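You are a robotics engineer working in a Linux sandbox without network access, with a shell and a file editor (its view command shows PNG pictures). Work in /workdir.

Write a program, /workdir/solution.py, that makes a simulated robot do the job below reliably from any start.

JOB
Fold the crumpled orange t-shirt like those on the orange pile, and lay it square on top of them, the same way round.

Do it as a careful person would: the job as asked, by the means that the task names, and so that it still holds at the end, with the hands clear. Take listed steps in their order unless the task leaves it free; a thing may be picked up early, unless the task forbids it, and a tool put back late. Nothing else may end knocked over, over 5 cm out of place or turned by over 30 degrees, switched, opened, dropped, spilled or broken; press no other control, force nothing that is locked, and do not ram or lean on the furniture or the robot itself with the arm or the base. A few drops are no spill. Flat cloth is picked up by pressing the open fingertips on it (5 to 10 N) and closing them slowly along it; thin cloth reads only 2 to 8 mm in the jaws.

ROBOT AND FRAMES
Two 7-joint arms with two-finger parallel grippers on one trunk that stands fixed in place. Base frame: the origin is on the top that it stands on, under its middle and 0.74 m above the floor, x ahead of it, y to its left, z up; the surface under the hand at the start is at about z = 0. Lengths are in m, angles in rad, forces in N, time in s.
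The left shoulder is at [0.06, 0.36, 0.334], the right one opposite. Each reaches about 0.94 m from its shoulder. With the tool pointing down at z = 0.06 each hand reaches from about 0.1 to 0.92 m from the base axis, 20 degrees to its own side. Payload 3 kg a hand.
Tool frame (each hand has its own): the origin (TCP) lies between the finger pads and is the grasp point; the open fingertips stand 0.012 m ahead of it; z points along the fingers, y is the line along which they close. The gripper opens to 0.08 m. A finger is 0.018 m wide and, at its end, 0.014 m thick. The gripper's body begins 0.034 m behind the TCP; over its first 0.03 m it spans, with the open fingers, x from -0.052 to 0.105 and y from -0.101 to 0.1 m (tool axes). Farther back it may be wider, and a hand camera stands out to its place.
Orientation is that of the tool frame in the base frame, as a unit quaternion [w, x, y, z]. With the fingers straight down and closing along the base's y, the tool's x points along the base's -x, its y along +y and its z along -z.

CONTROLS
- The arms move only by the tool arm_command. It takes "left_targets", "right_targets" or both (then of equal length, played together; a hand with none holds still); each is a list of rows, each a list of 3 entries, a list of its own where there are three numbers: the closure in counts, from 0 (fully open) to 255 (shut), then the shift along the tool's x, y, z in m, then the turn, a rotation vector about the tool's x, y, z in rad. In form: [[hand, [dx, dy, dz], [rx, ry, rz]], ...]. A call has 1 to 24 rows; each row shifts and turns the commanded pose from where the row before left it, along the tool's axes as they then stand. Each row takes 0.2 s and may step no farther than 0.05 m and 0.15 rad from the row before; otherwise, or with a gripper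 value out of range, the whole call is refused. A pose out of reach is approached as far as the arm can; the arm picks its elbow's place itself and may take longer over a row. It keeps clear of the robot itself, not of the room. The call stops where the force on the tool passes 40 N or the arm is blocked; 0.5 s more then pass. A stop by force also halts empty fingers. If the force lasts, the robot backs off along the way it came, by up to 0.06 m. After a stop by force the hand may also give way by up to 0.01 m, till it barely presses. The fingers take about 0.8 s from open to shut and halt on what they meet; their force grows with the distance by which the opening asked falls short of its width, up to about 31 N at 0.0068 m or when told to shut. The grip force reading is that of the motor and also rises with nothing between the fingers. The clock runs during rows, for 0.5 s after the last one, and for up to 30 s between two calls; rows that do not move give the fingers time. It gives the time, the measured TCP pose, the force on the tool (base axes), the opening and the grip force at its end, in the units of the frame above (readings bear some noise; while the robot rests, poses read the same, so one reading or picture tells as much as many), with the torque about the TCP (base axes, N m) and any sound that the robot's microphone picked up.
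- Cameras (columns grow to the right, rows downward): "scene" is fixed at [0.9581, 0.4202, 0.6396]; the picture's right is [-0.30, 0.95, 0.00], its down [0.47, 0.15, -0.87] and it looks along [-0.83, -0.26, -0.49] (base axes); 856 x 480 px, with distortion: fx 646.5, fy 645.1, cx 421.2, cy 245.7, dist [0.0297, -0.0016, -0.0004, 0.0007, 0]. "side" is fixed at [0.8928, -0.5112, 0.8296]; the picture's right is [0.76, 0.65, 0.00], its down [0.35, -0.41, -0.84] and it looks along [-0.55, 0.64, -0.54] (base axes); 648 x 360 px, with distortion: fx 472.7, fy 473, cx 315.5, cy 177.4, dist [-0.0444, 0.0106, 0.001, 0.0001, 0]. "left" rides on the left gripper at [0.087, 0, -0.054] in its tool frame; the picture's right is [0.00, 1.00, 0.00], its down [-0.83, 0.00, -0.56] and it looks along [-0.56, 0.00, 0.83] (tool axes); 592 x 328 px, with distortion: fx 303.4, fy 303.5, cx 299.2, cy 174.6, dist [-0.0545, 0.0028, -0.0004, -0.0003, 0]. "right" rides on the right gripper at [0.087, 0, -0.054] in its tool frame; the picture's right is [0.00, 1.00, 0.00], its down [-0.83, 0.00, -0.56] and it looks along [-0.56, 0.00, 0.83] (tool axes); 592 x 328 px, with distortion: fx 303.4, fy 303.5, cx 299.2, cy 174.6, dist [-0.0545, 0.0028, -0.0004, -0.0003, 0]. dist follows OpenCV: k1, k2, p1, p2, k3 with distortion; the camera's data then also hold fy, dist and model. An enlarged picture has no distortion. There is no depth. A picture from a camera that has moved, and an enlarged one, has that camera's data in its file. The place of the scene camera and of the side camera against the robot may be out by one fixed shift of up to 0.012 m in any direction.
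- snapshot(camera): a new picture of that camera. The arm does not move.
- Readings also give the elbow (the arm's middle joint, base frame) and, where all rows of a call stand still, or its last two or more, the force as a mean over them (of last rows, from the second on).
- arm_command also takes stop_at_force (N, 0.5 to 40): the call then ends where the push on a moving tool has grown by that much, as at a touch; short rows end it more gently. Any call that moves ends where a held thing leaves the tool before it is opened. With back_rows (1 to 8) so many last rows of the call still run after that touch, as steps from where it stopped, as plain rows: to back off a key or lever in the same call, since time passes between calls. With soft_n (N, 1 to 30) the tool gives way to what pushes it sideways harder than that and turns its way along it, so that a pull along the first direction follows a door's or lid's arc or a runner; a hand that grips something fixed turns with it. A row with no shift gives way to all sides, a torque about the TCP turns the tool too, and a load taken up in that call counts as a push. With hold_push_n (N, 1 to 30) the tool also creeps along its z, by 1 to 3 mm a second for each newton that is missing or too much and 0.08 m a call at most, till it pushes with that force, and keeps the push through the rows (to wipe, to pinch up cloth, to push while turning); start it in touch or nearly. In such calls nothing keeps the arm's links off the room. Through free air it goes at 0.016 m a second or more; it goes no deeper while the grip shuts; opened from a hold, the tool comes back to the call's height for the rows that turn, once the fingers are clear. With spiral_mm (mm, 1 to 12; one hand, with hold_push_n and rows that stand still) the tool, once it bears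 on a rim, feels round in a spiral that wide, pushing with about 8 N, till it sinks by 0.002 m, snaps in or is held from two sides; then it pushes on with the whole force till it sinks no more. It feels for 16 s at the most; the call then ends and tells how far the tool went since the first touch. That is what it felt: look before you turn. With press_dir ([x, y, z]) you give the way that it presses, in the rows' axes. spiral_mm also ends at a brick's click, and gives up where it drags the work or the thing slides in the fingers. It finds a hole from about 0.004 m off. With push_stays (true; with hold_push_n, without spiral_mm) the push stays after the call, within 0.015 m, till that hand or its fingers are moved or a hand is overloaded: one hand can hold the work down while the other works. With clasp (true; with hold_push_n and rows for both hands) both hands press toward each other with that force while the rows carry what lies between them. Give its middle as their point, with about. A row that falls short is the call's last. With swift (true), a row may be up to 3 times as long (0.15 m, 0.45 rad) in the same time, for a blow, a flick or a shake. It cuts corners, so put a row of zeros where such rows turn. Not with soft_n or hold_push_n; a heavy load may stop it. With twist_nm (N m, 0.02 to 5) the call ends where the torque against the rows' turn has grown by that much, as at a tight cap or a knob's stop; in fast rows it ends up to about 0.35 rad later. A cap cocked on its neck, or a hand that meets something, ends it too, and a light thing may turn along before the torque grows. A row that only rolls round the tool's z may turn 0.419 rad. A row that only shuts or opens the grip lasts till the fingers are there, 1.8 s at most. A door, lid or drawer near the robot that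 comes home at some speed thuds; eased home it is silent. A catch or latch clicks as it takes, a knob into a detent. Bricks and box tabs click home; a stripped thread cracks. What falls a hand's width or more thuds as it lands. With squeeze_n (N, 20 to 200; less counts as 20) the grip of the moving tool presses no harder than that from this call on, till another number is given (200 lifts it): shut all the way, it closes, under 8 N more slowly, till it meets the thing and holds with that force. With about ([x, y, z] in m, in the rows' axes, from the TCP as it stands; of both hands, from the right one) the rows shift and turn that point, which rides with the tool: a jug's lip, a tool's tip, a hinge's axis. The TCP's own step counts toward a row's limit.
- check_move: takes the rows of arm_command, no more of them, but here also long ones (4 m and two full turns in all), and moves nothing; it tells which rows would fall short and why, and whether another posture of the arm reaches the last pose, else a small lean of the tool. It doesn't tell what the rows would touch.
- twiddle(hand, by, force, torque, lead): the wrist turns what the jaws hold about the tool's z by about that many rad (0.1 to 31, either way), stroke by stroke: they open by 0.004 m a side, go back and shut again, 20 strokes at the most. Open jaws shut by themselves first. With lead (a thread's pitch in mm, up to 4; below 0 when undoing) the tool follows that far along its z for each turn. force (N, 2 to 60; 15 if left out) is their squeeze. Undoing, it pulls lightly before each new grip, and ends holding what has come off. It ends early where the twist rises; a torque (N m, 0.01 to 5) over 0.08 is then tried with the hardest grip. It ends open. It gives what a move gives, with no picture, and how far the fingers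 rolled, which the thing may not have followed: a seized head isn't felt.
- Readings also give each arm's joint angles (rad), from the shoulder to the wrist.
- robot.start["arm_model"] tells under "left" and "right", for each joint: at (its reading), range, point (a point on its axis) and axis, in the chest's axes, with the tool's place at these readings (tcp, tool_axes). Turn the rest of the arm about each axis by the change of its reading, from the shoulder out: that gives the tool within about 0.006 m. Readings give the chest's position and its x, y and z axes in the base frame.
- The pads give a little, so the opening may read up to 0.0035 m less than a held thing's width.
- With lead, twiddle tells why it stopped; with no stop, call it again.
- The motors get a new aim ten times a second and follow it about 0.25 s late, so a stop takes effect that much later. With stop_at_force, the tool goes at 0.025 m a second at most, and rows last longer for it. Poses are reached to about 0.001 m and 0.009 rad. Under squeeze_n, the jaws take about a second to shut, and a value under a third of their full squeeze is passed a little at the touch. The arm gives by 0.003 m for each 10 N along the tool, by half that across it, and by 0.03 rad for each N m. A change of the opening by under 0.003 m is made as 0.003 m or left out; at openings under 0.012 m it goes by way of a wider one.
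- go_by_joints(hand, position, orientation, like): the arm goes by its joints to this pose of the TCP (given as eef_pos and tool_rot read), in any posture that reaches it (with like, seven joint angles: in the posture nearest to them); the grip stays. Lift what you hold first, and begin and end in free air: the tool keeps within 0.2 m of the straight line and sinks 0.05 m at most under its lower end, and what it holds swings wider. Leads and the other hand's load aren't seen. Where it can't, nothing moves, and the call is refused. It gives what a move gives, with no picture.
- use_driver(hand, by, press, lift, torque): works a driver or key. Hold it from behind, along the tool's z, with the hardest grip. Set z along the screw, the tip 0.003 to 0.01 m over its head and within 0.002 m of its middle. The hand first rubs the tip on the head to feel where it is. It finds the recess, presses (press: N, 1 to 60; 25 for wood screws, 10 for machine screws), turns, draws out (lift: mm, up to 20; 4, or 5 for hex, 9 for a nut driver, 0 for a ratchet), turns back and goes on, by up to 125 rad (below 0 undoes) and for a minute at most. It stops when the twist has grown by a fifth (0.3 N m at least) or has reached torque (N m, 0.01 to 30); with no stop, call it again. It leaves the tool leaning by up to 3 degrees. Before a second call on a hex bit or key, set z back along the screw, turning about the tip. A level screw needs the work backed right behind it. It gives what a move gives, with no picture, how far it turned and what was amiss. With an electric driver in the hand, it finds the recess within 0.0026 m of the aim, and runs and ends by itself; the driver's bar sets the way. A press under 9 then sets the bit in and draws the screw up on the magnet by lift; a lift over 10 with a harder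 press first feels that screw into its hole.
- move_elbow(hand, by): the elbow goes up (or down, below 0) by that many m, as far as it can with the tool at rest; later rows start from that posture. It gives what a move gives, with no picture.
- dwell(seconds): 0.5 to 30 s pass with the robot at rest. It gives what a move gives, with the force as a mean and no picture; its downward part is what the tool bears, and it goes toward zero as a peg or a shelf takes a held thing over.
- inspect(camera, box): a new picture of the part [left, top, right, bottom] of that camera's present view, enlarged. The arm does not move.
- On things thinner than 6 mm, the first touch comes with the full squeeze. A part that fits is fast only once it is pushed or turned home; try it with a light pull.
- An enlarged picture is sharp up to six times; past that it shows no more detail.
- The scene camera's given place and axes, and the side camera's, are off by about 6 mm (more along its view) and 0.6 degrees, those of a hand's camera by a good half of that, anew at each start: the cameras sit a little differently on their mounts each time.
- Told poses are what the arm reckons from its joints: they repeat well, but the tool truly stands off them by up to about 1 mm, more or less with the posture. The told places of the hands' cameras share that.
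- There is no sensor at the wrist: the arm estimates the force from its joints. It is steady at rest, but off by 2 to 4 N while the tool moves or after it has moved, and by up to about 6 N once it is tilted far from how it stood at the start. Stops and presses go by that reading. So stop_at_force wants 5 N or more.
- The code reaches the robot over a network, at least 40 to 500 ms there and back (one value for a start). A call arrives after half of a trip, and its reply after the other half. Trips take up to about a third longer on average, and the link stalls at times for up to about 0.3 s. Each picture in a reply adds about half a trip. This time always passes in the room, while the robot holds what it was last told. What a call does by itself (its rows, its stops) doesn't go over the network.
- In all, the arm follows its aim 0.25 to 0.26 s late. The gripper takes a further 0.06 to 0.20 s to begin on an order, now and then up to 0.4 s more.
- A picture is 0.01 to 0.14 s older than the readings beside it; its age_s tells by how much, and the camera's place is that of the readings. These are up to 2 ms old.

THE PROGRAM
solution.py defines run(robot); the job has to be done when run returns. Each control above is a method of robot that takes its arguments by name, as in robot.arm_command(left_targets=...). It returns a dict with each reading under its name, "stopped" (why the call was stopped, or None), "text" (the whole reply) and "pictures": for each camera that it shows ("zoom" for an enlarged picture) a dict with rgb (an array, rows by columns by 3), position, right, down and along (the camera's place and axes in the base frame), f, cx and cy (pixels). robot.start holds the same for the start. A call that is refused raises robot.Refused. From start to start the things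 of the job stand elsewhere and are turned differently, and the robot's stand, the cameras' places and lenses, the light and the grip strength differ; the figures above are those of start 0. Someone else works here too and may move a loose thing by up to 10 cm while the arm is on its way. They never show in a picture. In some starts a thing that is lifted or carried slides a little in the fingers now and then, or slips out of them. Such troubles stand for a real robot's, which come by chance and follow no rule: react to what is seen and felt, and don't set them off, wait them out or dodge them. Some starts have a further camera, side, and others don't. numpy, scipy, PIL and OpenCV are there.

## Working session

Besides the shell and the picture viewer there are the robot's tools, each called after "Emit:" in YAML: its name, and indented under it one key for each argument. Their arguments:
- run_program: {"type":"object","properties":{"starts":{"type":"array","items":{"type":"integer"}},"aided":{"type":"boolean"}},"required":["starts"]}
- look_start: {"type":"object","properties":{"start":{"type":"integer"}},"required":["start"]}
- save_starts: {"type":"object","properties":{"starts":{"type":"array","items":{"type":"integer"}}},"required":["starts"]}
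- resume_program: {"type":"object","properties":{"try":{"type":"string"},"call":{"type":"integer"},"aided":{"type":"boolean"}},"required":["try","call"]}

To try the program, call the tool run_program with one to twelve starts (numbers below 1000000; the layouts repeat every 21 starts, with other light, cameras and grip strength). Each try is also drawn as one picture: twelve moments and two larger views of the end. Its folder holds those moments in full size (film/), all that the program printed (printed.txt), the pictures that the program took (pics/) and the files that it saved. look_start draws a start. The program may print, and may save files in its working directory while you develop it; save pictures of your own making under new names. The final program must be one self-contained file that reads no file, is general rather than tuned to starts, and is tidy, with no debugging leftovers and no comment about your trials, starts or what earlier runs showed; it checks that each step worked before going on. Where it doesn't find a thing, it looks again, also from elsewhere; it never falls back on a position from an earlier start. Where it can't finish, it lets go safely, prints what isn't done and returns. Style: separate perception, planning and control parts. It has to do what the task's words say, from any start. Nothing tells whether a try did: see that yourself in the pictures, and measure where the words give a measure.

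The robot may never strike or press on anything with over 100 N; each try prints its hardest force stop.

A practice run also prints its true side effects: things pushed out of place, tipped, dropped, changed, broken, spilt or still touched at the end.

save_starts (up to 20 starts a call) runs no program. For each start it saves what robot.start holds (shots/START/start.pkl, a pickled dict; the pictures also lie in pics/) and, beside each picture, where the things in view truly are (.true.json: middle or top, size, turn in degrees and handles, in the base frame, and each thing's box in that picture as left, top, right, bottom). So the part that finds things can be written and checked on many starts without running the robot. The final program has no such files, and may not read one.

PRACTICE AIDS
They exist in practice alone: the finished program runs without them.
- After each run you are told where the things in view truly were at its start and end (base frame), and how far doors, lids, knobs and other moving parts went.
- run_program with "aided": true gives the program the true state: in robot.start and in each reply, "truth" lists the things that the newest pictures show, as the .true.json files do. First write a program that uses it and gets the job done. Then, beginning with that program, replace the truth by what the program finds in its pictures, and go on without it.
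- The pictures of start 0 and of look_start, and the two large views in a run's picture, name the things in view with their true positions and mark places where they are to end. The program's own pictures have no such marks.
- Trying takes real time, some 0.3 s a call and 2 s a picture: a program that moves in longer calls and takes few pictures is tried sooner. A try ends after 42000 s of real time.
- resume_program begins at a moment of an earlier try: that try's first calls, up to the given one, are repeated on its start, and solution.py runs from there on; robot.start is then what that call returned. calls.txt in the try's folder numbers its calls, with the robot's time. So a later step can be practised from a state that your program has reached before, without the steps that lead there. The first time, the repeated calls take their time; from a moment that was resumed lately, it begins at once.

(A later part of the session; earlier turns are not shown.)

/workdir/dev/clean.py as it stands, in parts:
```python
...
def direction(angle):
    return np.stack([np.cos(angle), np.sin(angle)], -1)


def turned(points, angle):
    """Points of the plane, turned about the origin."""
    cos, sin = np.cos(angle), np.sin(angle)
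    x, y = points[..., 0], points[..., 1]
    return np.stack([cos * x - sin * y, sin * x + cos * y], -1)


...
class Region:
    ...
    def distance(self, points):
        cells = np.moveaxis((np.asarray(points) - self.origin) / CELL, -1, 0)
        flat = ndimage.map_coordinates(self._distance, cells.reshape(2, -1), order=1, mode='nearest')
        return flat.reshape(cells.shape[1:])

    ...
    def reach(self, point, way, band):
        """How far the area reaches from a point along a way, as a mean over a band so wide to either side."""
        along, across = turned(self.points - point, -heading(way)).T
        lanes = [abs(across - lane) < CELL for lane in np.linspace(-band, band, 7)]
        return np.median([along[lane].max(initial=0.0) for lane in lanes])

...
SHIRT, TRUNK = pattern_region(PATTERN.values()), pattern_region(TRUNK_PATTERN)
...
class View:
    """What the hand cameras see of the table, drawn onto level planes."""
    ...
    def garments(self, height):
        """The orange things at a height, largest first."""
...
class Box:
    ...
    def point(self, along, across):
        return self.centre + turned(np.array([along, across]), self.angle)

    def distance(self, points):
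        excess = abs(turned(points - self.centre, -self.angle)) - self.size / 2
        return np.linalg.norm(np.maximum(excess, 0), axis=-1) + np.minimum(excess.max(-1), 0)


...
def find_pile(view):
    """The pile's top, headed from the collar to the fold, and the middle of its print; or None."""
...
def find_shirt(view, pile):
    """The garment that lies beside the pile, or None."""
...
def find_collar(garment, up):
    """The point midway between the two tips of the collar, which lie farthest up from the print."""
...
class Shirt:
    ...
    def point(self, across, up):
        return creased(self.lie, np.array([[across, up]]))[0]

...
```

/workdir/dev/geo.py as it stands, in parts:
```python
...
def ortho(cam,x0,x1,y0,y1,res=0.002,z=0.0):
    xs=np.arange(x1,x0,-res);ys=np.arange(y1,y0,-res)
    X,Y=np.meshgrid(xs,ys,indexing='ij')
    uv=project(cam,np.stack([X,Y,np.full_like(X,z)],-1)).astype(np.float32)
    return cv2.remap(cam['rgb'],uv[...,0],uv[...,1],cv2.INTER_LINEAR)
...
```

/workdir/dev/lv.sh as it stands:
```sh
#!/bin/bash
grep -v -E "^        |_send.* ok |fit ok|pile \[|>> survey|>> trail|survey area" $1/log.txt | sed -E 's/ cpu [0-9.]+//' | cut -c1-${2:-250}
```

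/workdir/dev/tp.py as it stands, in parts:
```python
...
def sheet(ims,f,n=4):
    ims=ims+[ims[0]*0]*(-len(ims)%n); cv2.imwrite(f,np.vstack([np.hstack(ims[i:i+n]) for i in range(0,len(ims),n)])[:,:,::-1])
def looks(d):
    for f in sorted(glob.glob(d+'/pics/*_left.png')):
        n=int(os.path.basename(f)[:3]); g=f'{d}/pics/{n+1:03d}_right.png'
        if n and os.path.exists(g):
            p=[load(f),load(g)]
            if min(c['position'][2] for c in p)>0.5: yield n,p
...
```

Emit:
run_program:
  starts: [44,55,62,26,27,31]
  aided: true

```text
start 44: the program ran to its end; ended at 186 s after 65 calls; force stops 0; side effects: none; picture: runs/021_start44/film.png
truly, at the start (base frame, m): orange t-shirt middle [0.361, 0.187, 0.032], its own corners (two of the hem, then the upper outer ends) [[0.305, 0.213, 0.002], [0.368, 0.171, 0.001], [0.391, 0.079, 0.007], [0.311, 0.131, 0.013]], the middle of its top edge [0.392, 0.07, 0.004], 19% lying open; folded orange t-shirt middle [0.369, 0.578, 0.031], turned 91.0 degrees; folded orange t-shirt middle [0.371, 0.586, 0.01], turned 89.0 degrees
truly, at the end (base frame, m): orange t-shirt middle [0.388, 0.583, 0.055], its own corners (two of the hem, then the upper outer ends) [[0.279, 0.505, 0.049], [0.275, 0.64, 0.048], [0.297, 0.617, 0.049], [0.357, 0.587, 0.049]], the middle of its top edge [0.27, 0.575, 0.043], 28% lying open
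truly, parts that move: air compressor power switch turns from 0 (shut) to 50 (open) degrees: -0 at the start, -0 to -0 on the way, -0 at the end; shrink tunnel roller turns from 0 (shut) to 360 (open) degrees: 0 at the start, 0 to 0 on the way, 0 at the end; shrink tunnel roller turns from 0 (shut) to 360 (open) degrees: 0 at the start, 0 to 0 on the way, 0 at the end; shrink tunnel roller turns from 0 (shut) to 360 (open) degrees: 0 at the start, 0 to 0 on the way, 0 at the end; shrink tunnel roller turns from 0 (shut) to 360 (open) degrees: 0 at the start, 0 to 0 on the way, 0 at the end; shrink tunnel roller turns from 0 (shut) to 360 (open) degrees: 0 at the start, 0 to 0 on the way, 0 at the end
The shirt lies folded on its pile.

start 55: the program ran to its end; ended at 191 s after 66 calls; force stops 1, the hardest at 50 N; side effects: none; picture: runs/021_start55/film.png
truly, at the start (base frame, m): orange t-shirt middle [0.366, 0.217, 0.032], its own corners (two of the hem, then the upper outer ends) [[0.324, 0.262, 0.002], [0.367, 0.199, 0.001], [0.353, 0.105, 0.007], [0.299, 0.183, 0.013]], the middle of its top edge [0.351, 0.096, 0.004], 19% lying open; folded orange t-shirt middle [0.369, 0.578, 0.031], turned 91.0 degrees; folded orange t-shirt middle [0.371, 0.586, 0.01], turned 89.0 degrees
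truly, at the end (base frame, m): orange t-shirt middle [0.39, 0.573, 0.054], its own corners (two of the hem, then the upper outer ends) [[0.265, 0.516, 0.047], [0.28, 0.635, 0.05], [0.308, 0.582, 0.048], [0.375, 0.57, 0.05]], the middle of its top edge [0.276, 0.569, 0.053], 28% lying open
truly, parts that move: shrink tunnel roller turns from 0 (shut) to 360 (open) degrees: 0 at the start, 0 to 0 on the way, 0 at the end; shrink tunnel roller turns from 0 (shut) to 360 (open) degrees: 0 at the start, 0 to 0 on the way, 0 at the end; shrink tunnel roller turns from 0 (shut) to 360 (open) degrees: 0 at the start, 0 to 0 on the way, 0 at the end; shrink tunnel roller turns from 0 (shut) to 360 (open) degrees: 0 at the start, 0 to 0 on the way, 0 at the end; shrink tunnel roller turns from 0 (shut) to 360 (open) degrees: 0 at the start, 0 to 0 on the way, 0 at the end
Trying again: stopped in row 1 (left hand): the force on the tool passed its limit at 50 N (the readings are from after the stop); the commanded pose is now the measured one
The shirt lies folded on its pile.

start 62: the program ran to its end; ended at 212 s after 65 calls; force stops 0; side effects: none; picture: runs/021_start62/film.png
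truly, at the start (base frame, m): orange t-shirt middle [0.258, 0.169, 0.032], its own corners (two of the hem, then the upper outer ends) [[0.203, 0.195, 0.002], [0.265, 0.153, 0.001], [0.286, 0.06, 0.007], [0.208, 0.113, 0.013]], the middle of its top edge [0.288, 0.051, 0.004], 19% lying open; folded orange t-shirt middle [0.269, 0.528, 0.031], turned 91.0 degrees; folded orange t-shirt middle [0.271, 0.536, 0.01], turned 89.0 degrees
truly, at the end (base frame, m): orange t-shirt middle [0.283, 0.537, 0.057], its own corners (two of the hem, then the upper outer ends) [[0.208, 0.501, 0.071], [0.196, 0.569, 0.049], [0.221, 0.513, 0.071], [0.248, 0.556, 0.068]], the middle of its top edge [0.184, 0.532, 0.043], 26% lying open
truly, parts that move: shrink tunnel roller turns from 0 (shut) to 360 (open) degrees: 0 at the start, 0 to 0 on the way, 0 at the end; shrink tunnel roller turns from 0 (shut) to 360 (open) degrees: 0 at the start, 0 to 0 on the way, 0 at the end; shrink tunnel roller turns from 0 (shut) to 360 (open) degrees: 0 at the start, 0 to 0 on the way, 0 at the end; shrink tunnel roller turns from 0 (shut) to 360 (open) degrees: 0 at the start, 0 to 0 on the way, 0 at the end
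The shirt lies folded on its pile.

start 26: the program ran to its end; ended at 254 s after 81 calls; force stops 0; side effects: none; picture: runs/021_start26/film.png
truly, at the start (base frame, m): orange t-shirt middle [0.305, 0.063, 0.032], its own corners (two of the hem, then the upper outer ends) [[0.254, 0.099, 0.002], [0.309, 0.047, 0.001], [0.314, -0.049, 0.007], [0.246, 0.017, 0.013]], the middle of its top edge [0.315, -0.058, 0.004], 19% lying open; folded orange t-shirt middle [0.319, 0.478, 0.031], turned 91.0 degrees; folded orange t-shirt middle [0.321, 0.486, 0.01], turned 89.0 degrees
truly, at the end (base frame, m): orange t-shirt middle [0.406, 0.016, 0.015], its own corners (two of the hem, then the upper outer ends) [[0.278, -0.042, 0.008], [0.299, 0.083, 0.005], [0.348, 0.007, 0.011], [0.376, 0.034, 0.005]], the middle of its top edge [0.284, 0.023, 0.008], 29% lying open
check: on the pile it sticks out by 0.023 m and its print is off by 0.035 m
stopped early

start 27: the program ran to its end; ended at 218 s after 68 calls; force stops 0; side effects: none; picture: runs/021_start27/film.png
truly, at the start (base frame, m): orange t-shirt middle [0.329, -0.033, 0.032], its own corners (two of the hem, then the upper outer ends) [[0.288, 0.012, 0.002], [0.33, -0.051, 0.001], [0.315, -0.145, 0.007], [0.261, -0.066, 0.013]], the middle of its top edge [0.313, -0.154, 0.004], 19% lying open; folded orange t-shirt middle [0.369, 0.378, 0.031], turned 91.0 degrees; folded orange t-shirt middle [0.371, 0.386, 0.01], turned 89.0 degrees
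truly, at the end (base frame, m): orange t-shirt middle [0.379, 0.379, 0.055], its own corners (two of the hem, then the upper outer ends) [[0.249, 0.32, 0.058], [0.27, 0.406, 0.064], [0.314, 0.344, 0.049], [0.349, 0.375, 0.046]], the middle of its top edge [0.267, 0.382, 0.063], 28% lying open
truly, parts that move: shrink tunnel roller turns from 0 (shut) to 360 (open) degrees: 0 at the start, 0 to 0 on the way, 0 at the end; shrink tunnel roller turns from 0 (shut) to 360 (open) degrees: 0 at the start, 0 to 0 on the way, 0 at the end; shrink tunnel roller turns from 0 (shut) to 360 (open) degrees: 0 at the start, 0 to 0 on the way, 0 at the end; shrink tunnel roller turns from 0 (shut) to 360 (open) degrees: 0 at the start, 0 to 0 on the way, 0 at the end; shrink tunnel roller turns from 0 (shut) to 360 (open) degrees: 0 at the start, 0 to 0 on the way, 0 at the end
The shirt lies folded on its pile.

start 31: the program ran to its end; ended at 205 s after 68 calls; force stops 0; side effects: none; picture: runs/021_start31/film.png
truly, at the start (base frame, m): orange t-shirt middle [0.301, 0.054, 0.032], its own corners (two of the hem, then the upper outer ends) [[0.254, 0.094, 0.002], [0.304, 0.037, 0.001], [0.3, -0.058, 0.007], [0.238, 0.013, 0.013]], the middle of its top edge [0.3, -0.067, 0.004], 19% lying open; folded orange t-shirt middle [0.319, 0.378, 0.031], turned 91.0 degrees; folded orange t-shirt middle [0.321, 0.386, 0.01], turned 89.0 degrees
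truly, at the end (base frame, m): orange t-shirt middle [0.33, 0.389, 0.051], its own corners (two of the hem, then the upper outer ends) [[0.201, 0.312, 0.053], [0.221, 0.45, 0.054], [0.269, 0.408, 0.049], [0.273, 0.389, 0.047]], the middle of its top edge [0.224, 0.396, 0.055], 32% lying open
truly, parts that move: shrink tunnel roller turns from 0 (shut) to 360 (open) degrees: 0 at the start, 0 to 0 on the way, 0 at the end; shrink tunnel roller turns from 0 (shut) to 360 (open) degrees: 0 at the start, 0 to 0 on the way, 0 at the end; shrink tunnel roller turns from 0 (shut) to 360 (open) degrees: 0 at the start, 0 to 0 on the way, 0 at the end; shrink tunnel roller turns from 0 (shut) to 360 (open) degrees: 0 at the start, 0 to 0 on the way, 0 at the end; shrink tunnel roller turns from 0 (shut) to 360 (open) degrees: 0 at the start, 0 to 0 on the way, 0 at the end
check: on the pile it sticks out by 0.027 m and its print is off by 0.015 m
stopped early
```

```bash
cd /workdir; cp solution.py dev/solution_021.py; rm -rf dev/src_021; cp -r src dev/src_021; for s in 44 55 62 26 27 31; do echo == $s; dev/lv.sh runs/021_start$s 190 | grep -v ">> tuck\|tuck middle\|zoom"; done; cat dev/pk.py
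```

```text
== 44
>> untangle t=4.0
   trail length 0.491 tail [0.373, -0.081]
   trail length 0.503 tail [0.468, -0.068]
   spread {'left': [0.468, -0.068]} 0.55 [[0.26, 0.0], [0.61, 0.0]]
   stretch short by 0.000
   __init__ area 0.59 open 0 misfit 1.6 uneven 1 left -1 teal 0.80 lie [0.5, -0.15, 5.43, 0.89, 0.12, 0.03, 0.0, 0.13] [('h', 1, [0.62, -0.276], 0.0), ('h', -1, [0.336, 0.0], 18.2), ('s', 1,
>> lay_again t=59.8
   spread {'left': [0.6, 0.268], 'right': [0.339, -0.09]} 0.47 [[0.72, 0.0], [0.32, 0.0]]
   stretch short by 0.000
   __init__ area 0.74 open 0 misfit 5.0 uneven 2 left 1 teal 0.83 lie [0.66, -0.01, 1.58, 1.56, 0.35, 0.03, 0.01, 0.01] [('h', 1, [0.66, 0.15], 0.7), ('h', -1, [0.666, -0.186], 0.2), ('s', 1
>> lay_again t=85.7
   spread {'left': [0.643, 0.136], 'right': [0.652, -0.169]} 0.312 [[0.19, 0.0], [0.69, 0.0]]
   stretch short by 0.000
   __init__ area 0.87 open 1 misfit 0.3 uneven 6 left 1 teal 0.91 lie [0.71, -0.0, 1.52, 0.0, 1.0, 0.03, 0.0, 0.0] [('h', 1, [0.702, 0.162], 0.5), ('h', -1, [0.704, -0.176], 0.0), ('s', 1, [
   tuck_sides strip [0.479, 0.004] 178.7 [0.469, 0.195] out 0.010 widths [[96, 99], [94, 95], [93, 96], [97, 94], [103, 98]]
>> place t=151.3
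   onto_pile {'left': [0.476, 0.079], 'right': [0.473, -0.078]} [0.0, 0.034]
   TOP edges out (near, right, far, left) [-0.002, 0.01, 0.014, 0.018] print [-0.0, 0.011] 0.0034679999999999997
   check None
== 55
>> untangle t=4.5
   trail length 0.477 tail [0.386, -0.103]
   trail length 0.482 tail [0.429, -0.096]
   spread {'left': [0.429, -0.096]} 0.55 [[0.26, 0.0], [0.61, 0.0]]
   stretch short by 0.000
   __init__ area 0.64 open 0 misfit 2.5 uneven 8 left -1 teal 0.88 lie [0.51, -0.18, 5.43, 0.86, 0.11, 0.01, 0.01, 0.09] [('h', 1, [0.62, -0.286], 5.3), ('h', -1, [0.316, -0.018], 22.0), ('s
>> lay_again t=62.1
   spread {'left': [0.604, 0.228], 'right': [0.312, -0.124]} 0.47 [[0.72, 0.0], [0.32, 0.0]]
   stretch short by 0.000
   _send 9 rows t=82.3 real=1625 SHORT stopped in row 1 (left hand): the force on the tool passed its limit at 50 N (the readings {}
   __init__ area 0.78 open 0 misfit 4.7 uneven -1 left 1 teal 0.83 lie [0.67, -0.01, 1.52, 1.62, 0.36, 0.03, 0.01, 0.01] [('h', 1, [0.682, 0.154], 0.0), ('h', -1, [0.67, -0.19], 0.3), ('s', 
>> lay_again t=85.5
   spread {'left': [0.664, 0.141], 'right': [0.655, -0.174]} 0.312 [[0.19, 0.0], [0.69, 0.0]]
   stretch short by 0.000
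   __init__ area 0.87 open 1 misfit 0.3 uneven 2 left 1 teal 0.93 lie [0.71, 0.01, 1.56, 0.0, 1.0, 0.03, 0.0, 0.0] [('h', 1, [0.704, 0.174], 0.2), ('h', -1, [0.712, -0.162], 0.1), ('s', 1, [
   tuck_sides strip [0.483, 0.004] 179.2 [0.471, 0.196] out 0.013 widths [[99, 94], [99, 98], [94, 97], [95, 98], [101, 98]]
>> place t=158.8
   onto_pile {'left': [0.476, 0.079], 'right': [0.474, -0.08]} [0.0, 0.028]
   TOP edges out (near, right, far, left) [-0.004, 0.016, 0.016, 0.022] print [0.011, -0.001] 0.0038559999999999996
   check None
== 62
>> untangle t=4.0
   trail length 0.497 tail [0.36, -0.125]
   trail length 0.520 tail [0.525, -0.111]
   spread {'left': [0.525, -0.111]} 0.55 [[0.26, 0.0], [0.61, 0.0]]
   _send 3 rows t=61.7 real=1200 SHORT stopped in row 3 (right hand): the force on the tool changed by as much as was asked; the  {'stop_at_force': 5}
   stretch short by 0.056
   __init__ area 0.60 open 0 misfit 1.8 uneven 4 left -1 teal 0.00 lie [0.46, -0.12, 5.3, 0.98, 0.13, 0.03, 0.03, 0.21] [('h', 1, [0.574, -0.264], 3.5), ('h', -1, [0.318, 0.05], 18.6), ('s',
>> lay_again t=69.4
   spread {'left': [0.597, 0.254], 'right': [0.309, -0.101]} 0.47 [[0.66, 0.0], [0.26, 0.0]]
   stretch short by 0.000
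   __init__ area 0.81 open 0 misfit 2.0 uneven -0 left 1 teal 0.84 lie [0.6, -0.01, 1.52, 1.62, 0.37, 0.0, 0.0, -0.05] [('h', 1, [0.614, 0.16], 0.4), ('h', -1, [0.604, -0.18], 0.2), ('s', 1,
>> lay_again t=97.2
   spread {'left': [0.597, 0.146], 'right': [0.587, -0.166]} 0.312 [[0.11, 0.0], [0.61, 0.0]]
   _send 1 rows t=116.1 real=2042 SHORT stopped in row 1 (right hand): the force on the tool changed by as much as was asked; the  {'stop_at_force': 5}
   stretch short by 0.020
   __init__ area 0.91 open 1 misfit 0.2 uneven 3 left 1 teal 0.94 lie [0.62, 0.01, 1.56, 0.0, 1.0, 0.03, 0.0, 0.0] [('h', 1, [0.626, 0.166], 0.4), ('h', -1, [0.622, -0.17], 0.0), ('s', 1, [0
   tuck_sides strip [0.394, 0.006] 179.7 [0.477, 0.19] out 0.010 widths [[94, 99], [94, 95], [93, 92], [92, 91], [94, 93]]
>> place t=169.1
   onto_pile {'left': [0.385, 0.081], 'right': [0.384, -0.069]} [0.0, 0.0]
   TOP edges out (near, right, far, left) [-0.004, 0.007, 0.003, 0.013] print [0.002, 0.017] 0.003832
   check None
== 26
>> untangle t=1.8
   trail length 0.456 tail [0.358, -0.167]
   trail length 0.439 tail [0.481, -0.185]
   trail length 0.451 tail [0.44, -0.166]
   spread {'left': [0.44, -0.166]} 0.55 [[0.26, 0.0], [0.61, 0.0]]
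   _send 4 rows t=73.2 real=1411 SHORT stopped in row 4 (right hand): the force on the tool changed by as much as was asked; the  {'stop_at_force': 5}
   stretch short by 0.061
   __init__ area 0.58 open 0 misfit 2.4 uneven 6 left 1 teal 0.00 lie [0.5, 0.11, 4.06, 2.27, 0.12, 0.04, -0.02, -0.07] [('h', 1, [0.336, -0.054], 18.2), ('h', -1, [0.618, 0.254], 0.2), ('s'
>> lay_again t=83.1
   spread {'left': [0.33, 0.063], 'right': [0.623, -0.299]} 0.47 [[0.26, 0.0], [0.66, 0.0]]
   stretch short by 0.000
   __init__ area 0.68 open 0 misfit 3.7 uneven -1 left 1 teal 0.00 lie [0.32, 0.02, 4.66, 1.6, 0.32, 0.03, 0.01, 0.04] [('h', 1, [0.334, -0.144], 1.1), ('h', -1, [0.336, 0.2], 2.4), ('s', 1,
>> lay_again t=113.9
   spread {'left': [0.346, 0.18], 'right': [0.35, -0.129]} 0.312 [[0.42, 0.24], [0.42, -0.26]]
   stretch short by 0.000
   __init__ area 0.82 open 1 misfit 3.2 uneven 22 left 1 teal 0.94 lie [0.42, -0.31, 6.28, 0.0, 1.0, 0.03, 0.0, 0.0] [('h', 1, [0.582, -0.282], 0.9), ('h', -1, [0.258, -0.29], 0.8), ('s', 1,
>> lay_again t=141.7
   spread {'left': [0.567, -0.266], 'right': [0.271, -0.272]} 0.312 [[0.16, 0.0], [0.66, 0.0]]
   stretch short by 0.000
   __init__ area 0.82 open 1 misfit 4.7 uneven 23 left 1 teal 0.99 lie [0.7, 0.01, 1.54, 0.0, 1.0, 0.03, 0.0, 0.0] [('h', 1, [0.674, 0.168], 1.3), ('h', -1, [0.662, -0.164], 1.1), ('s', 1, [
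   tuck_sides strip [0.48, 0.008] 178.9 [0.45, 0.195] out 0.009 widths [[85, 84], [93, 96], [95, 98], [99, 98], [104, 97]]
>> place t=222.0
   onto_pile {'left': [0.485, 0.083], 'right': [0.483, -0.067]} [0.0, 0.0]
   TOP edges out (near, right, far, left) [-0.028, 0.023, -0.003, 0.018] print [0.035, -0.001] 0.0033959999999999997
   check on the pile it sticks out by 0.023 m and its print is off by 0.035 m
== 27
>> untangle t=2.4
   trail length 0.484 tail [0.352, -0.161]
   trail length 0.482 tail [0.449, -0.155]
   spread {'left': [0.449, -0.155]} 0.55 [[0.26, -0.05], [0.61, -0.05]]
   stretch short by 0.000
   __init__ area 0.59 open 0 misfit 2.1 uneven 2 left -1 teal 0.18 lie [0.51, -0.21, 5.42, 0.89, 0.11, 0.05, 0.0, 0.01] [('h', 1, [0.612, -0.358], 0.3), ('h', -1, [0.338, -0.056], 19.8), ('s
>> lay_again t=80.7
   spread {'left': [0.601, 0.204], 'right': [0.342, -0.19]} 0.47 [[0.72, -0.02], [0.32, -0.02]]
   stretch short by 0.000
   __init__ area 0.76 open 0 misfit 4.5 uneven -3 left 1 teal 0.69 lie [0.67, -0.02, 1.57, 1.6, 0.35, 0.03, 0.01, 0.0] [('h', 1, [0.668, 0.142], 0.5), ('h', -1, [0.68, -0.194], 0.5), ('s', 1
>> lay_again t=107.2
   spread {'left': [0.651, 0.129], 'right': [0.664, -0.178]} 0.312 [[0.19, -0.0], [0.69, -0.0]]
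   _send 1 rows t=126.4 real=2143 SHORT stopped in row 1 (left hand): the force on the tool changed by as much as was asked; the c {'stop_at_force': 5}
   stretch short by 0.022
   __init__ area 0.87 open 1 misfit 0.7 uneven 7 left 1 teal 0.87 lie [0.71, -0.0, 1.53, 0.0, 1.0, 0.03, 0.0, 0.0] [('h', 1, [0.702, 0.164], 0.4), ('h', -1, [0.7, -0.166], 0.2), ('s', 1, [0.
   tuck_sides strip [0.477, -0.011] 178.0 [0.477, 0.198] out 0.010 widths [[96, 99], [97, 98], [97, 98], [97, 96], [99, 100]]
>> place t=182.0
   onto_pile {'left': [0.471, 0.064], 'right': [0.466, -0.086]} [0.0, 0.0]
   TOP edges out (near, right, far, left) [0.006, 0.012, 0.006, 0.01] print [0.002, 0.023] 0.003476
   check None
== 31
>> untangle t=1.6
   trail length 0.502 tail [0.367, -0.128]
   trail length 0.527 tail [0.479, -0.105]
   spread {'left': [0.479, -0.105]} 0.55 [[0.26, -0.04], [0.61, -0.04]]
   stretch short by 0.000
   __init__ area 0.66 open 0 misfit 2.4 uneven 10 left -1 teal 0.81 lie [0.49, -0.17, 5.36, 0.89, 0.11, 0.01, 0.01, 0.02] [('h', 1, [0.602, -0.31], 0.0), ('h', -1, [0.306, -0.01], 22.9), ('s
>> lay_again t=73.3
   spread {'left': [0.614, 0.228], 'right': [0.302, -0.142]} 0.47 [[0.71, -0.01], [0.31, -0.01]]
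   stretch short by 0.000
   __init__ area 0.81 open 1 misfit 8.5 uneven 67 left 1 teal 0.53 lie [0.7, -0.01, 1.58, 0.0, 1.0, 0.03, 0.0, 0.0] [('h', 1, [0.666, 0.15], 1.6), ('h', -1, [0.676, -0.182], 1.5), ('s', 1, [
>> lay_again t=97.7
   spread {'left': [0.649, 0.136], 'right': [0.658, -0.169]} 0.312 [[0.15, 0.0], [0.65, 0.0]]
   stretch short by 0.000
   __init__ area 0.87 open 1 misfit 0.5 uneven 10 left 1 teal 0.94 lie [0.67, -0.01, 1.54, 0.0, 1.0, 0.03, 0.0, 0.0] [('h', 1, [0.644, 0.146], 2.6), ('h', -1, [0.666, -0.174], 0.0), ('s', 1,
   tuck_sides strip [0.44, -0.004] 178.1 [0.463, 0.21] out 0.009 widths [[104, 99], [105, 108], [104, 107], [103, 103], [104, 102]]
>> place t=172.3
   onto_pile {'left': [0.44, 0.071], 'right': [0.435, -0.079]} [0.0, 0.0]
   TOP edges out (near, right, far, left) [0.007, 0.02, 0.005, 0.028] print [0.009, 0.016] 0.0034319999999999997
   check on the pile it sticks out by 0.027 m and its print is off by 0.015 m
"""top views of the pile before / after placing: pk.py run dirs"""
import sys; sys.path.insert(0,'/workdir/dev')
from tp import *
ims=[]
for d in sys.argv[1:]:
    tops=[c for c in map(load,sorted(glob.glob(d+'/pics/*_left.png'))) if c['along'][2]<-.99 and abs(c['position'][2]-.59)<.05]
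    pile=None
    for c in tops:
        v=View([c]); r=find_pile(v)
        if pile is None or c is not tops[-1] and r and abs(r[0].size-pile[0].size).max()<.006 and abs(r[0].centre-pile[0].centre).max()<.004: pile=r or pile; 
        if pile is None or (r is pile and c is not tops[-1] or len(tops)==1): continue
        b=pile[0]; box=(b.centre[0]-.16,b.centre[0]+.16,b.centre[1]-.16,b.centre[1]+.16); res=.0008
        im=np.ascontiguousarray(np.clip(geo.ortho(c,*box,res=res,z=.058)*1.2,0,255).astype(np.uint8)); P=lambda p:(int((box[3]-p[1])/res),int((box[1]-p[0])/res))
        for m,col in((0,(0,255,255)),(.025,(255,0,255))): cv2.polylines(im,[np.array([P(b.point(a*(b.size[0]/2+m),g*(b.size[1]/2+m))) for a,g in((1,1),(1,-1),(-1,-1),(-1,1))])],True,col,1)
        for region,teal in v.garments(.058):
            if region.distance(b.centre)<0:
                W=[[int(1e3*region.reach(b.point(x,0),direction(b.angle+g*np.pi/2),.005)) for x in(-.09,-.05,0,.05,.09)] for g in(1,-1)]
                L=[[int(1e3*region.reach(b.point(0,y),direction(b.angle+g),.005)) for y in(.08,.05,0,-.05,-.08)] for g in(np.pi,0)]
                print(d[-11:],'pile',b.centre.round(3),b.size.round(3),'left',W[0],'right',W[1],'near',L[0],'far',L[1])
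        cv2.putText(im,d.split('/')[-1],(4,14),0,.5,(255,255,255),1); ims.append(cv2.resize(im,(400,400)))
sheet(ims,'/workdir/pics/o.png',n=min(4,len(ims)))
```

```bash
cd /workdir; cat > dev/pk.py <<'EOF'
"""top views of the pile before / after placing: pk.py run dirs"""
import sys; sys.path.insert(0,'/workdir/dev')
from tp import *
ims=[]
for d in sys.argv[1:]:
    tops=[c for c in map(load,sorted(glob.glob(d+'/pics/*_left.png'))) if c['along'][2]<-.99 and abs(c['position'][2]-.59)<.05]
    pile=None
    for c in tops:
        v=View([c]); r=find_pile(v)
        if pile is None: pile=r; continue
        if r and abs(r[0].size-pile[0].size).max()<.003 and abs(r[0].centre-pile[0].centre).max()<.002 and abs(r[1]-pile[1]).max()<.002: continue
        b=pile[0]; box=(b.centre[0]-.16,b.centre[0]+.16,b.centre[1]-.16,b.centre[1]+.16); res=.0007
        im=np.ascontiguousarray(np.clip(geo.ortho(c,*box,res=res,z=.058)*1.15,0,255).astype(np.uint8)); P=lambda p:(int((box[3]-p[1])/res),int((box[1]-p[0])/res))
        for m,col in((0,(0,255,255)),(.025,(255,0,255))): cv2.polylines(im,[np.array([P(b.point(a*(b.size[0]/2+m),g*(b.size[1]/2+m))) for a,g in((1,1),(1,-1),(-1,-1),(-1,1))])],True,col,1)
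        cv2.circle(im,P(pile[1]),3,(255,255,0),-1)
        for region in v.garments(.058):
            if region.distance(b.centre)<0:
                W=[[int(1e3*region.reach(b.point(x,0),direction(b.angle+g*np.pi/2),.005)) for x in(-.09,-.05,0,.05,.09)] for g in(1,-1)]
                L=[[int(1e3*region.reach(b.point(0,y),direction(b.angle+g),.005)) for y in(.08,.05,0,-.05,-.08)] for g in(np.pi,0)]
                print(d[-11:],'pile',b.centre.round(3),round(np.degrees(b.angle),1),b.size.round(3),'left',W[0],'right',W[1],'near',L[0],'far',L[1])
        cv2.putText(im,d.split('/')[-1],(4,14),0,.5,(255,255,255),1); ims.append(cv2.resize(im,(456,456)))
sheet(ims,'/workdir/pics/o.png',n=min(4 if len(ims)!=6 else 3,len(ims)))
EOF
python3 dev/pk.py runs/021_start{44,55,62,26,27,31}
```

```text
021_start44 pile [0.373 0.584] 0.0 [0.23  0.204] left [99, 113, 120, 109, 103] right [101, 107, 107, 97, 91] near [98, 110, 102, 106, 102] far [123, 121, 127, 127, 129]
021_start55 pile [0.373 0.578] -0.0 [0.23  0.208] left [87, 126, 111, 95, 89] right [105, 118, 115, 109, 105] near [100, 104, 104, 106, 104] far [117, 123, 127, 131, 131]
021_start62 pile [0.268 0.533] 1.2 [0.234 0.211] left [97, 116, 113, 110, 103] right [97, 109, 107, 94, 90] near [102, 108, 107, 111, 109] far [115, 117, 118, 119, 116]
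021_start26 pile [0.383 0.018] -1.1 [0.261 0.175] left [72, 104, 103, 98, 91] right [73, 109, 110, 99, 98] near [86, 100, 89, 102, 87] far [121, 126, 127, 125, 120]
021_start27 pile [0.368 0.371] -0.0 [0.228 0.206] left [111, 111, 111, 105, 103] right [94, 112, 110, 100, 98] near [110, 112, 104, 116, 112] far [115, 118, 119, 118, 118]
021_start31 pile [0.32  0.388] 1.5 [0.23  0.205] left [104, 127, 128, 122, 109] right [105, 118, 108, 103, 100] near [108, 108, 114, 111, 116] far [118, 119, 118, 116, 115]
```

View /workdir/pics/o.png

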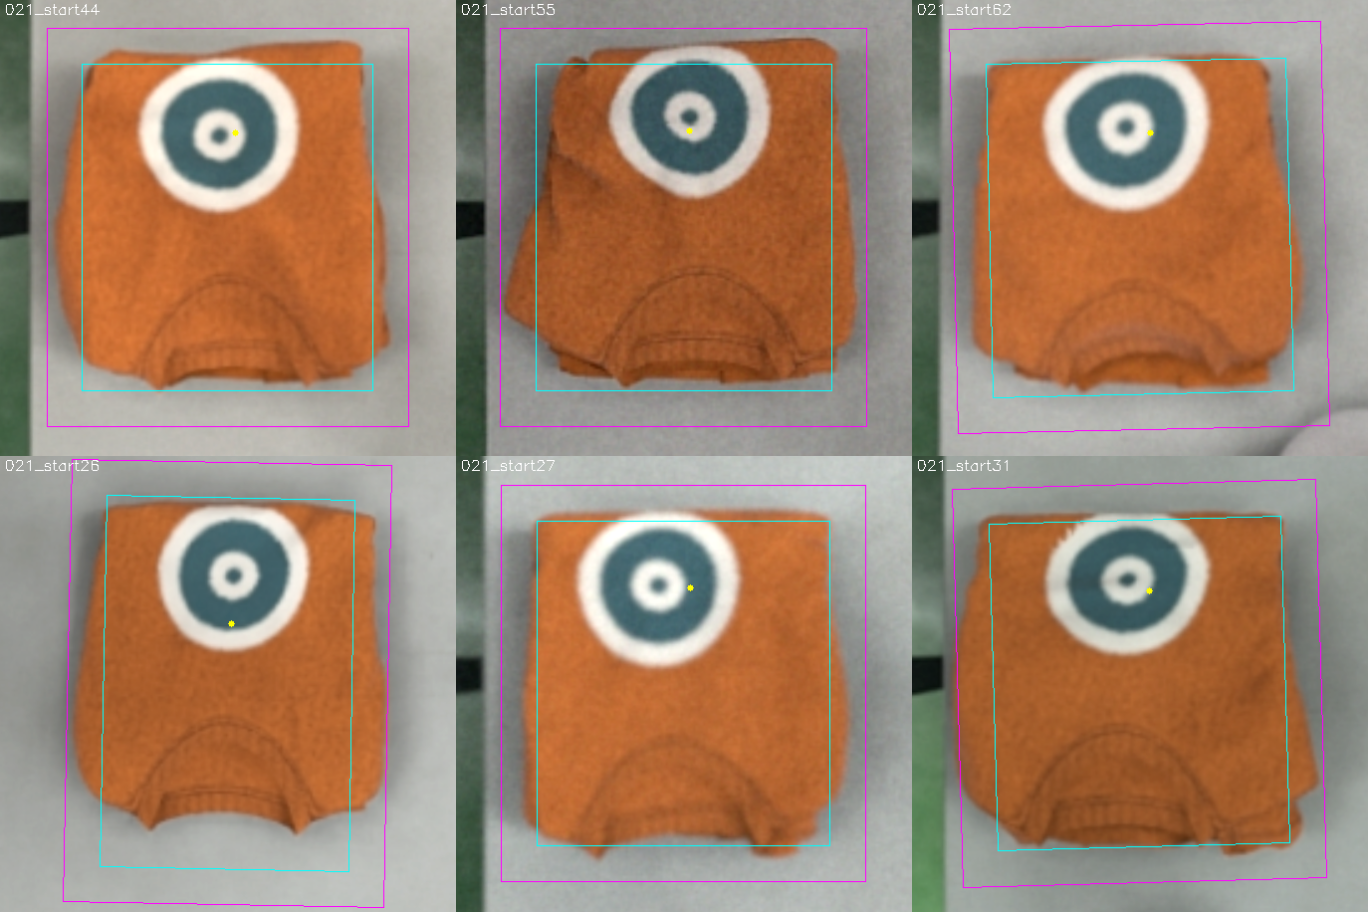

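```bash
cd /workdir; cat > dev/tk.py <<'EOF'
import sys; sys.path.insert(0,'/workdir/dev')
from tp import *
for d in sys.argv[1:]:
    log=open(d+'/log.txt').read(); ups=re.findall(r'tuck middle (\[.*?\]) up (\[.*?\])',log)
    if not ups: continue
    up=np.array(eval(ups[-1][1])); pile=None; out=[]
    for n,pics in looks(d):
        v=View(pics); r=find_pile(v); pile=pile or r[0]; g=find_shirt(v,pile)
        if g and g.print_share>.5 and g.area>.4*SHIRT.area:
            c=find_collar(g,up); a=turned(up,np.pi/2)
            W=[[int(1e3*g.reach(c-up*s,a*k,.01)) for s in(.07,.12,.2,.28,.36,.42)] for k in(1,-1)]
            out.append('%s %3d collar %s print across %3.0f first %s second %s'%(d[-11:],n,c.round(3),1e3*(g.teal.mean(0)-c)@a,*W))
    print('\n'.join(out[-3:]),flush=True)
EOF
(python3 dev/tk.py runs/021_start{44,55,62} > /tmp/a & python3 dev/tk.py runs/021_start{26,27,31} >/tmp/b; wait); cat /tmp/a /tmp/b; python3 dev/pk.py runs/020_start{22,24}; grep -A3 "SHORT.*50 N" runs/021_start55/log.txt | cut -c1-150; grep -B4 "SHORT.*50 N" runs/021_start55/log.txt | cut -c1-150
```

```text
021_start44  52 collar [0.245 0.018] print across  -2 first [185, 203, 174, 169, 166, 163] second [191, 186, 170, 169, 165, 157]
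021_start44  61 collar [ 0.241 -0.007] print across  -6 first [90, 86, 84, 86, 88, 88] second [202, 204, 175, 174, 172, 170]
021_start44  70 collar [0.239 0.01 ] print across  -6 first [97, 93, 91, 90, 91, 93] second [105, 100, 98, 97, 101, 105]
021_start55  54 collar [0.242 0.013] print across  -2 first [169, 190, 173, 171, 169, 164] second [174, 173, 166, 166, 168, 163]
021_start55  64 collar [ 0.238 -0.01 ] print across  -2 first [104, 103, 100, 100, 99, 97] second [185, 188, 173, 173, 177, 172]
021_start55  73 collar [0.239 0.009] print across  -2 first [101, 100, 99, 99, 97, 94] second [100, 95, 92, 96, 100, 99]
021_start62  55 collar [0.155 0.009] print across  -2 first [182, 197, 176, 168, 163, 160] second [195, 202, 176, 173, 166, 165]
021_start62  64 collar [ 0.148 -0.012] print across  -0 first [100, 97, 92, 91, 93, 95] second [195, 202, 173, 170, 168, 168]
021_start62  74 collar [0.148 0.014] print across   4 first [99, 98, 97, 98, 98, 101] second [88, 87, 88, 91, 91, 92]
021_start26  65 collar [0.23  0.015] print across  42 first [300, 293, 283, 279, 279, 0] second [100, 126, 126, 126, 94, 0]
021_start26  77 collar [0.25  0.028] print across  -4 first [180, 204, 216, 170, 164, 171] second [197, 204, 199, 171, 163, 152]
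021_start26  86 collar [ 0.245 -0.001] print across  -4 first [95, 95, 95, 95, 95, 90] second [200, 206, 178, 172, 168, 167]
021_start27  57 collar [0.24  0.016] print across  -4 first [175, 188, 201, 163, 159, 155] second [193, 193, 173, 163, 159, 154]
021_start27  68 collar [ 0.235 -0.015] print across -10 first [97, 97, 91, 95, 97, 98] second [199, 205, 182, 181, 182, 181]
021_start27  77 collar [0.233 0.011] print across  -8 first [111, 109, 107, 107, 108, 106] second [86, 85, 88, 88, 88, 88]
021_start31  44 collar [0.283 0.003] print across  10 first [248, 186, 184, 183, 180, 0] second [213, 159, 160, 164, 165, 0]
021_start31  68 collar [ 0.2  -0.01] print across  -4 first [97, 95, 96, 94, 95, 91] second [186, 198, 173, 166, 164, 158]
021_start31  77 collar [0.202 0.001] print across  -2 first [100, 101, 102, 105, 102, 98] second [107, 106, 105, 108, 107, 109]
020_start22 pile [0.372 0.473] 0.0 [0.228 0.206] left [112, 110, 106, 102, 98] right [103, 109, 101, 91, 91] near [108, 112, 106, 114, 112] far [123, 123, 121, 119, 113]
020_start24 pile [0.374 0.381] 1.0 [0.23  0.208] left [110, 115, 111, 108, 105] right [117, 108, 105, 95, 94] near [110, 112, 105, 110, 109] far [117, 119, 120, 119, 116]
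   _send 9 rows t=82.3 real=1625 SHORT stopped in row 1 (left hand): the force on the tool passed its limit at 50 N (the readings {}
        l p=[0.314, 0.233, 0.022] F=[-0.1, 0.7, 3.3] w=0.0266 q=[0.7, 0.2, -0.2, 2.8, 0.5, 0.5, -1.2]
        r p=[0.319, -0.235, 0.023] F=[-1.4, -1.4, 7.1] w=0.0355 q=[0.6, 0.2, -0.2, 2.8, 0.4, 0.5, -1.1]
        [{'top_z': 0.034, 'own_corners': [[0.675, -0.194, 0.005], [0.682, 0.158, 0.002], [0.304, 0.25, 0.03], [0.3, -0.246, 0.001]], 'neck': [0.357, 0
   _send 17 rows t=80.3 real=1582 ok {}
        l p=[0.32, 0.236, 0.018] F=[1.8, -0.4, 5.7] w=0.0047 q=[0.7, 0.3, -0.2, 2.8, 0.5, 0.5, -1.2]
        r p=[0.32, -0.236, 0.018] F=[0.7, -1.4, 6.7] w=0.0036 q=[0.6, 0.3, -0.2, 2.8, 0.4, 0.5, -1.1]
        [{'top_z': 0.039, 'own_corners': [[0.676, -0.193, 0.006], [0.682, 0.158, 0.002], [0.325, 0.253, 0.039], [0.309, -0.256, 0.016]], 'neck': [0.35
   _send 9 rows t=82.3 real=1625 SHORT stopped in row 1 (left hand): the force on the tool passed its limit at 50 N (the readings {}
```

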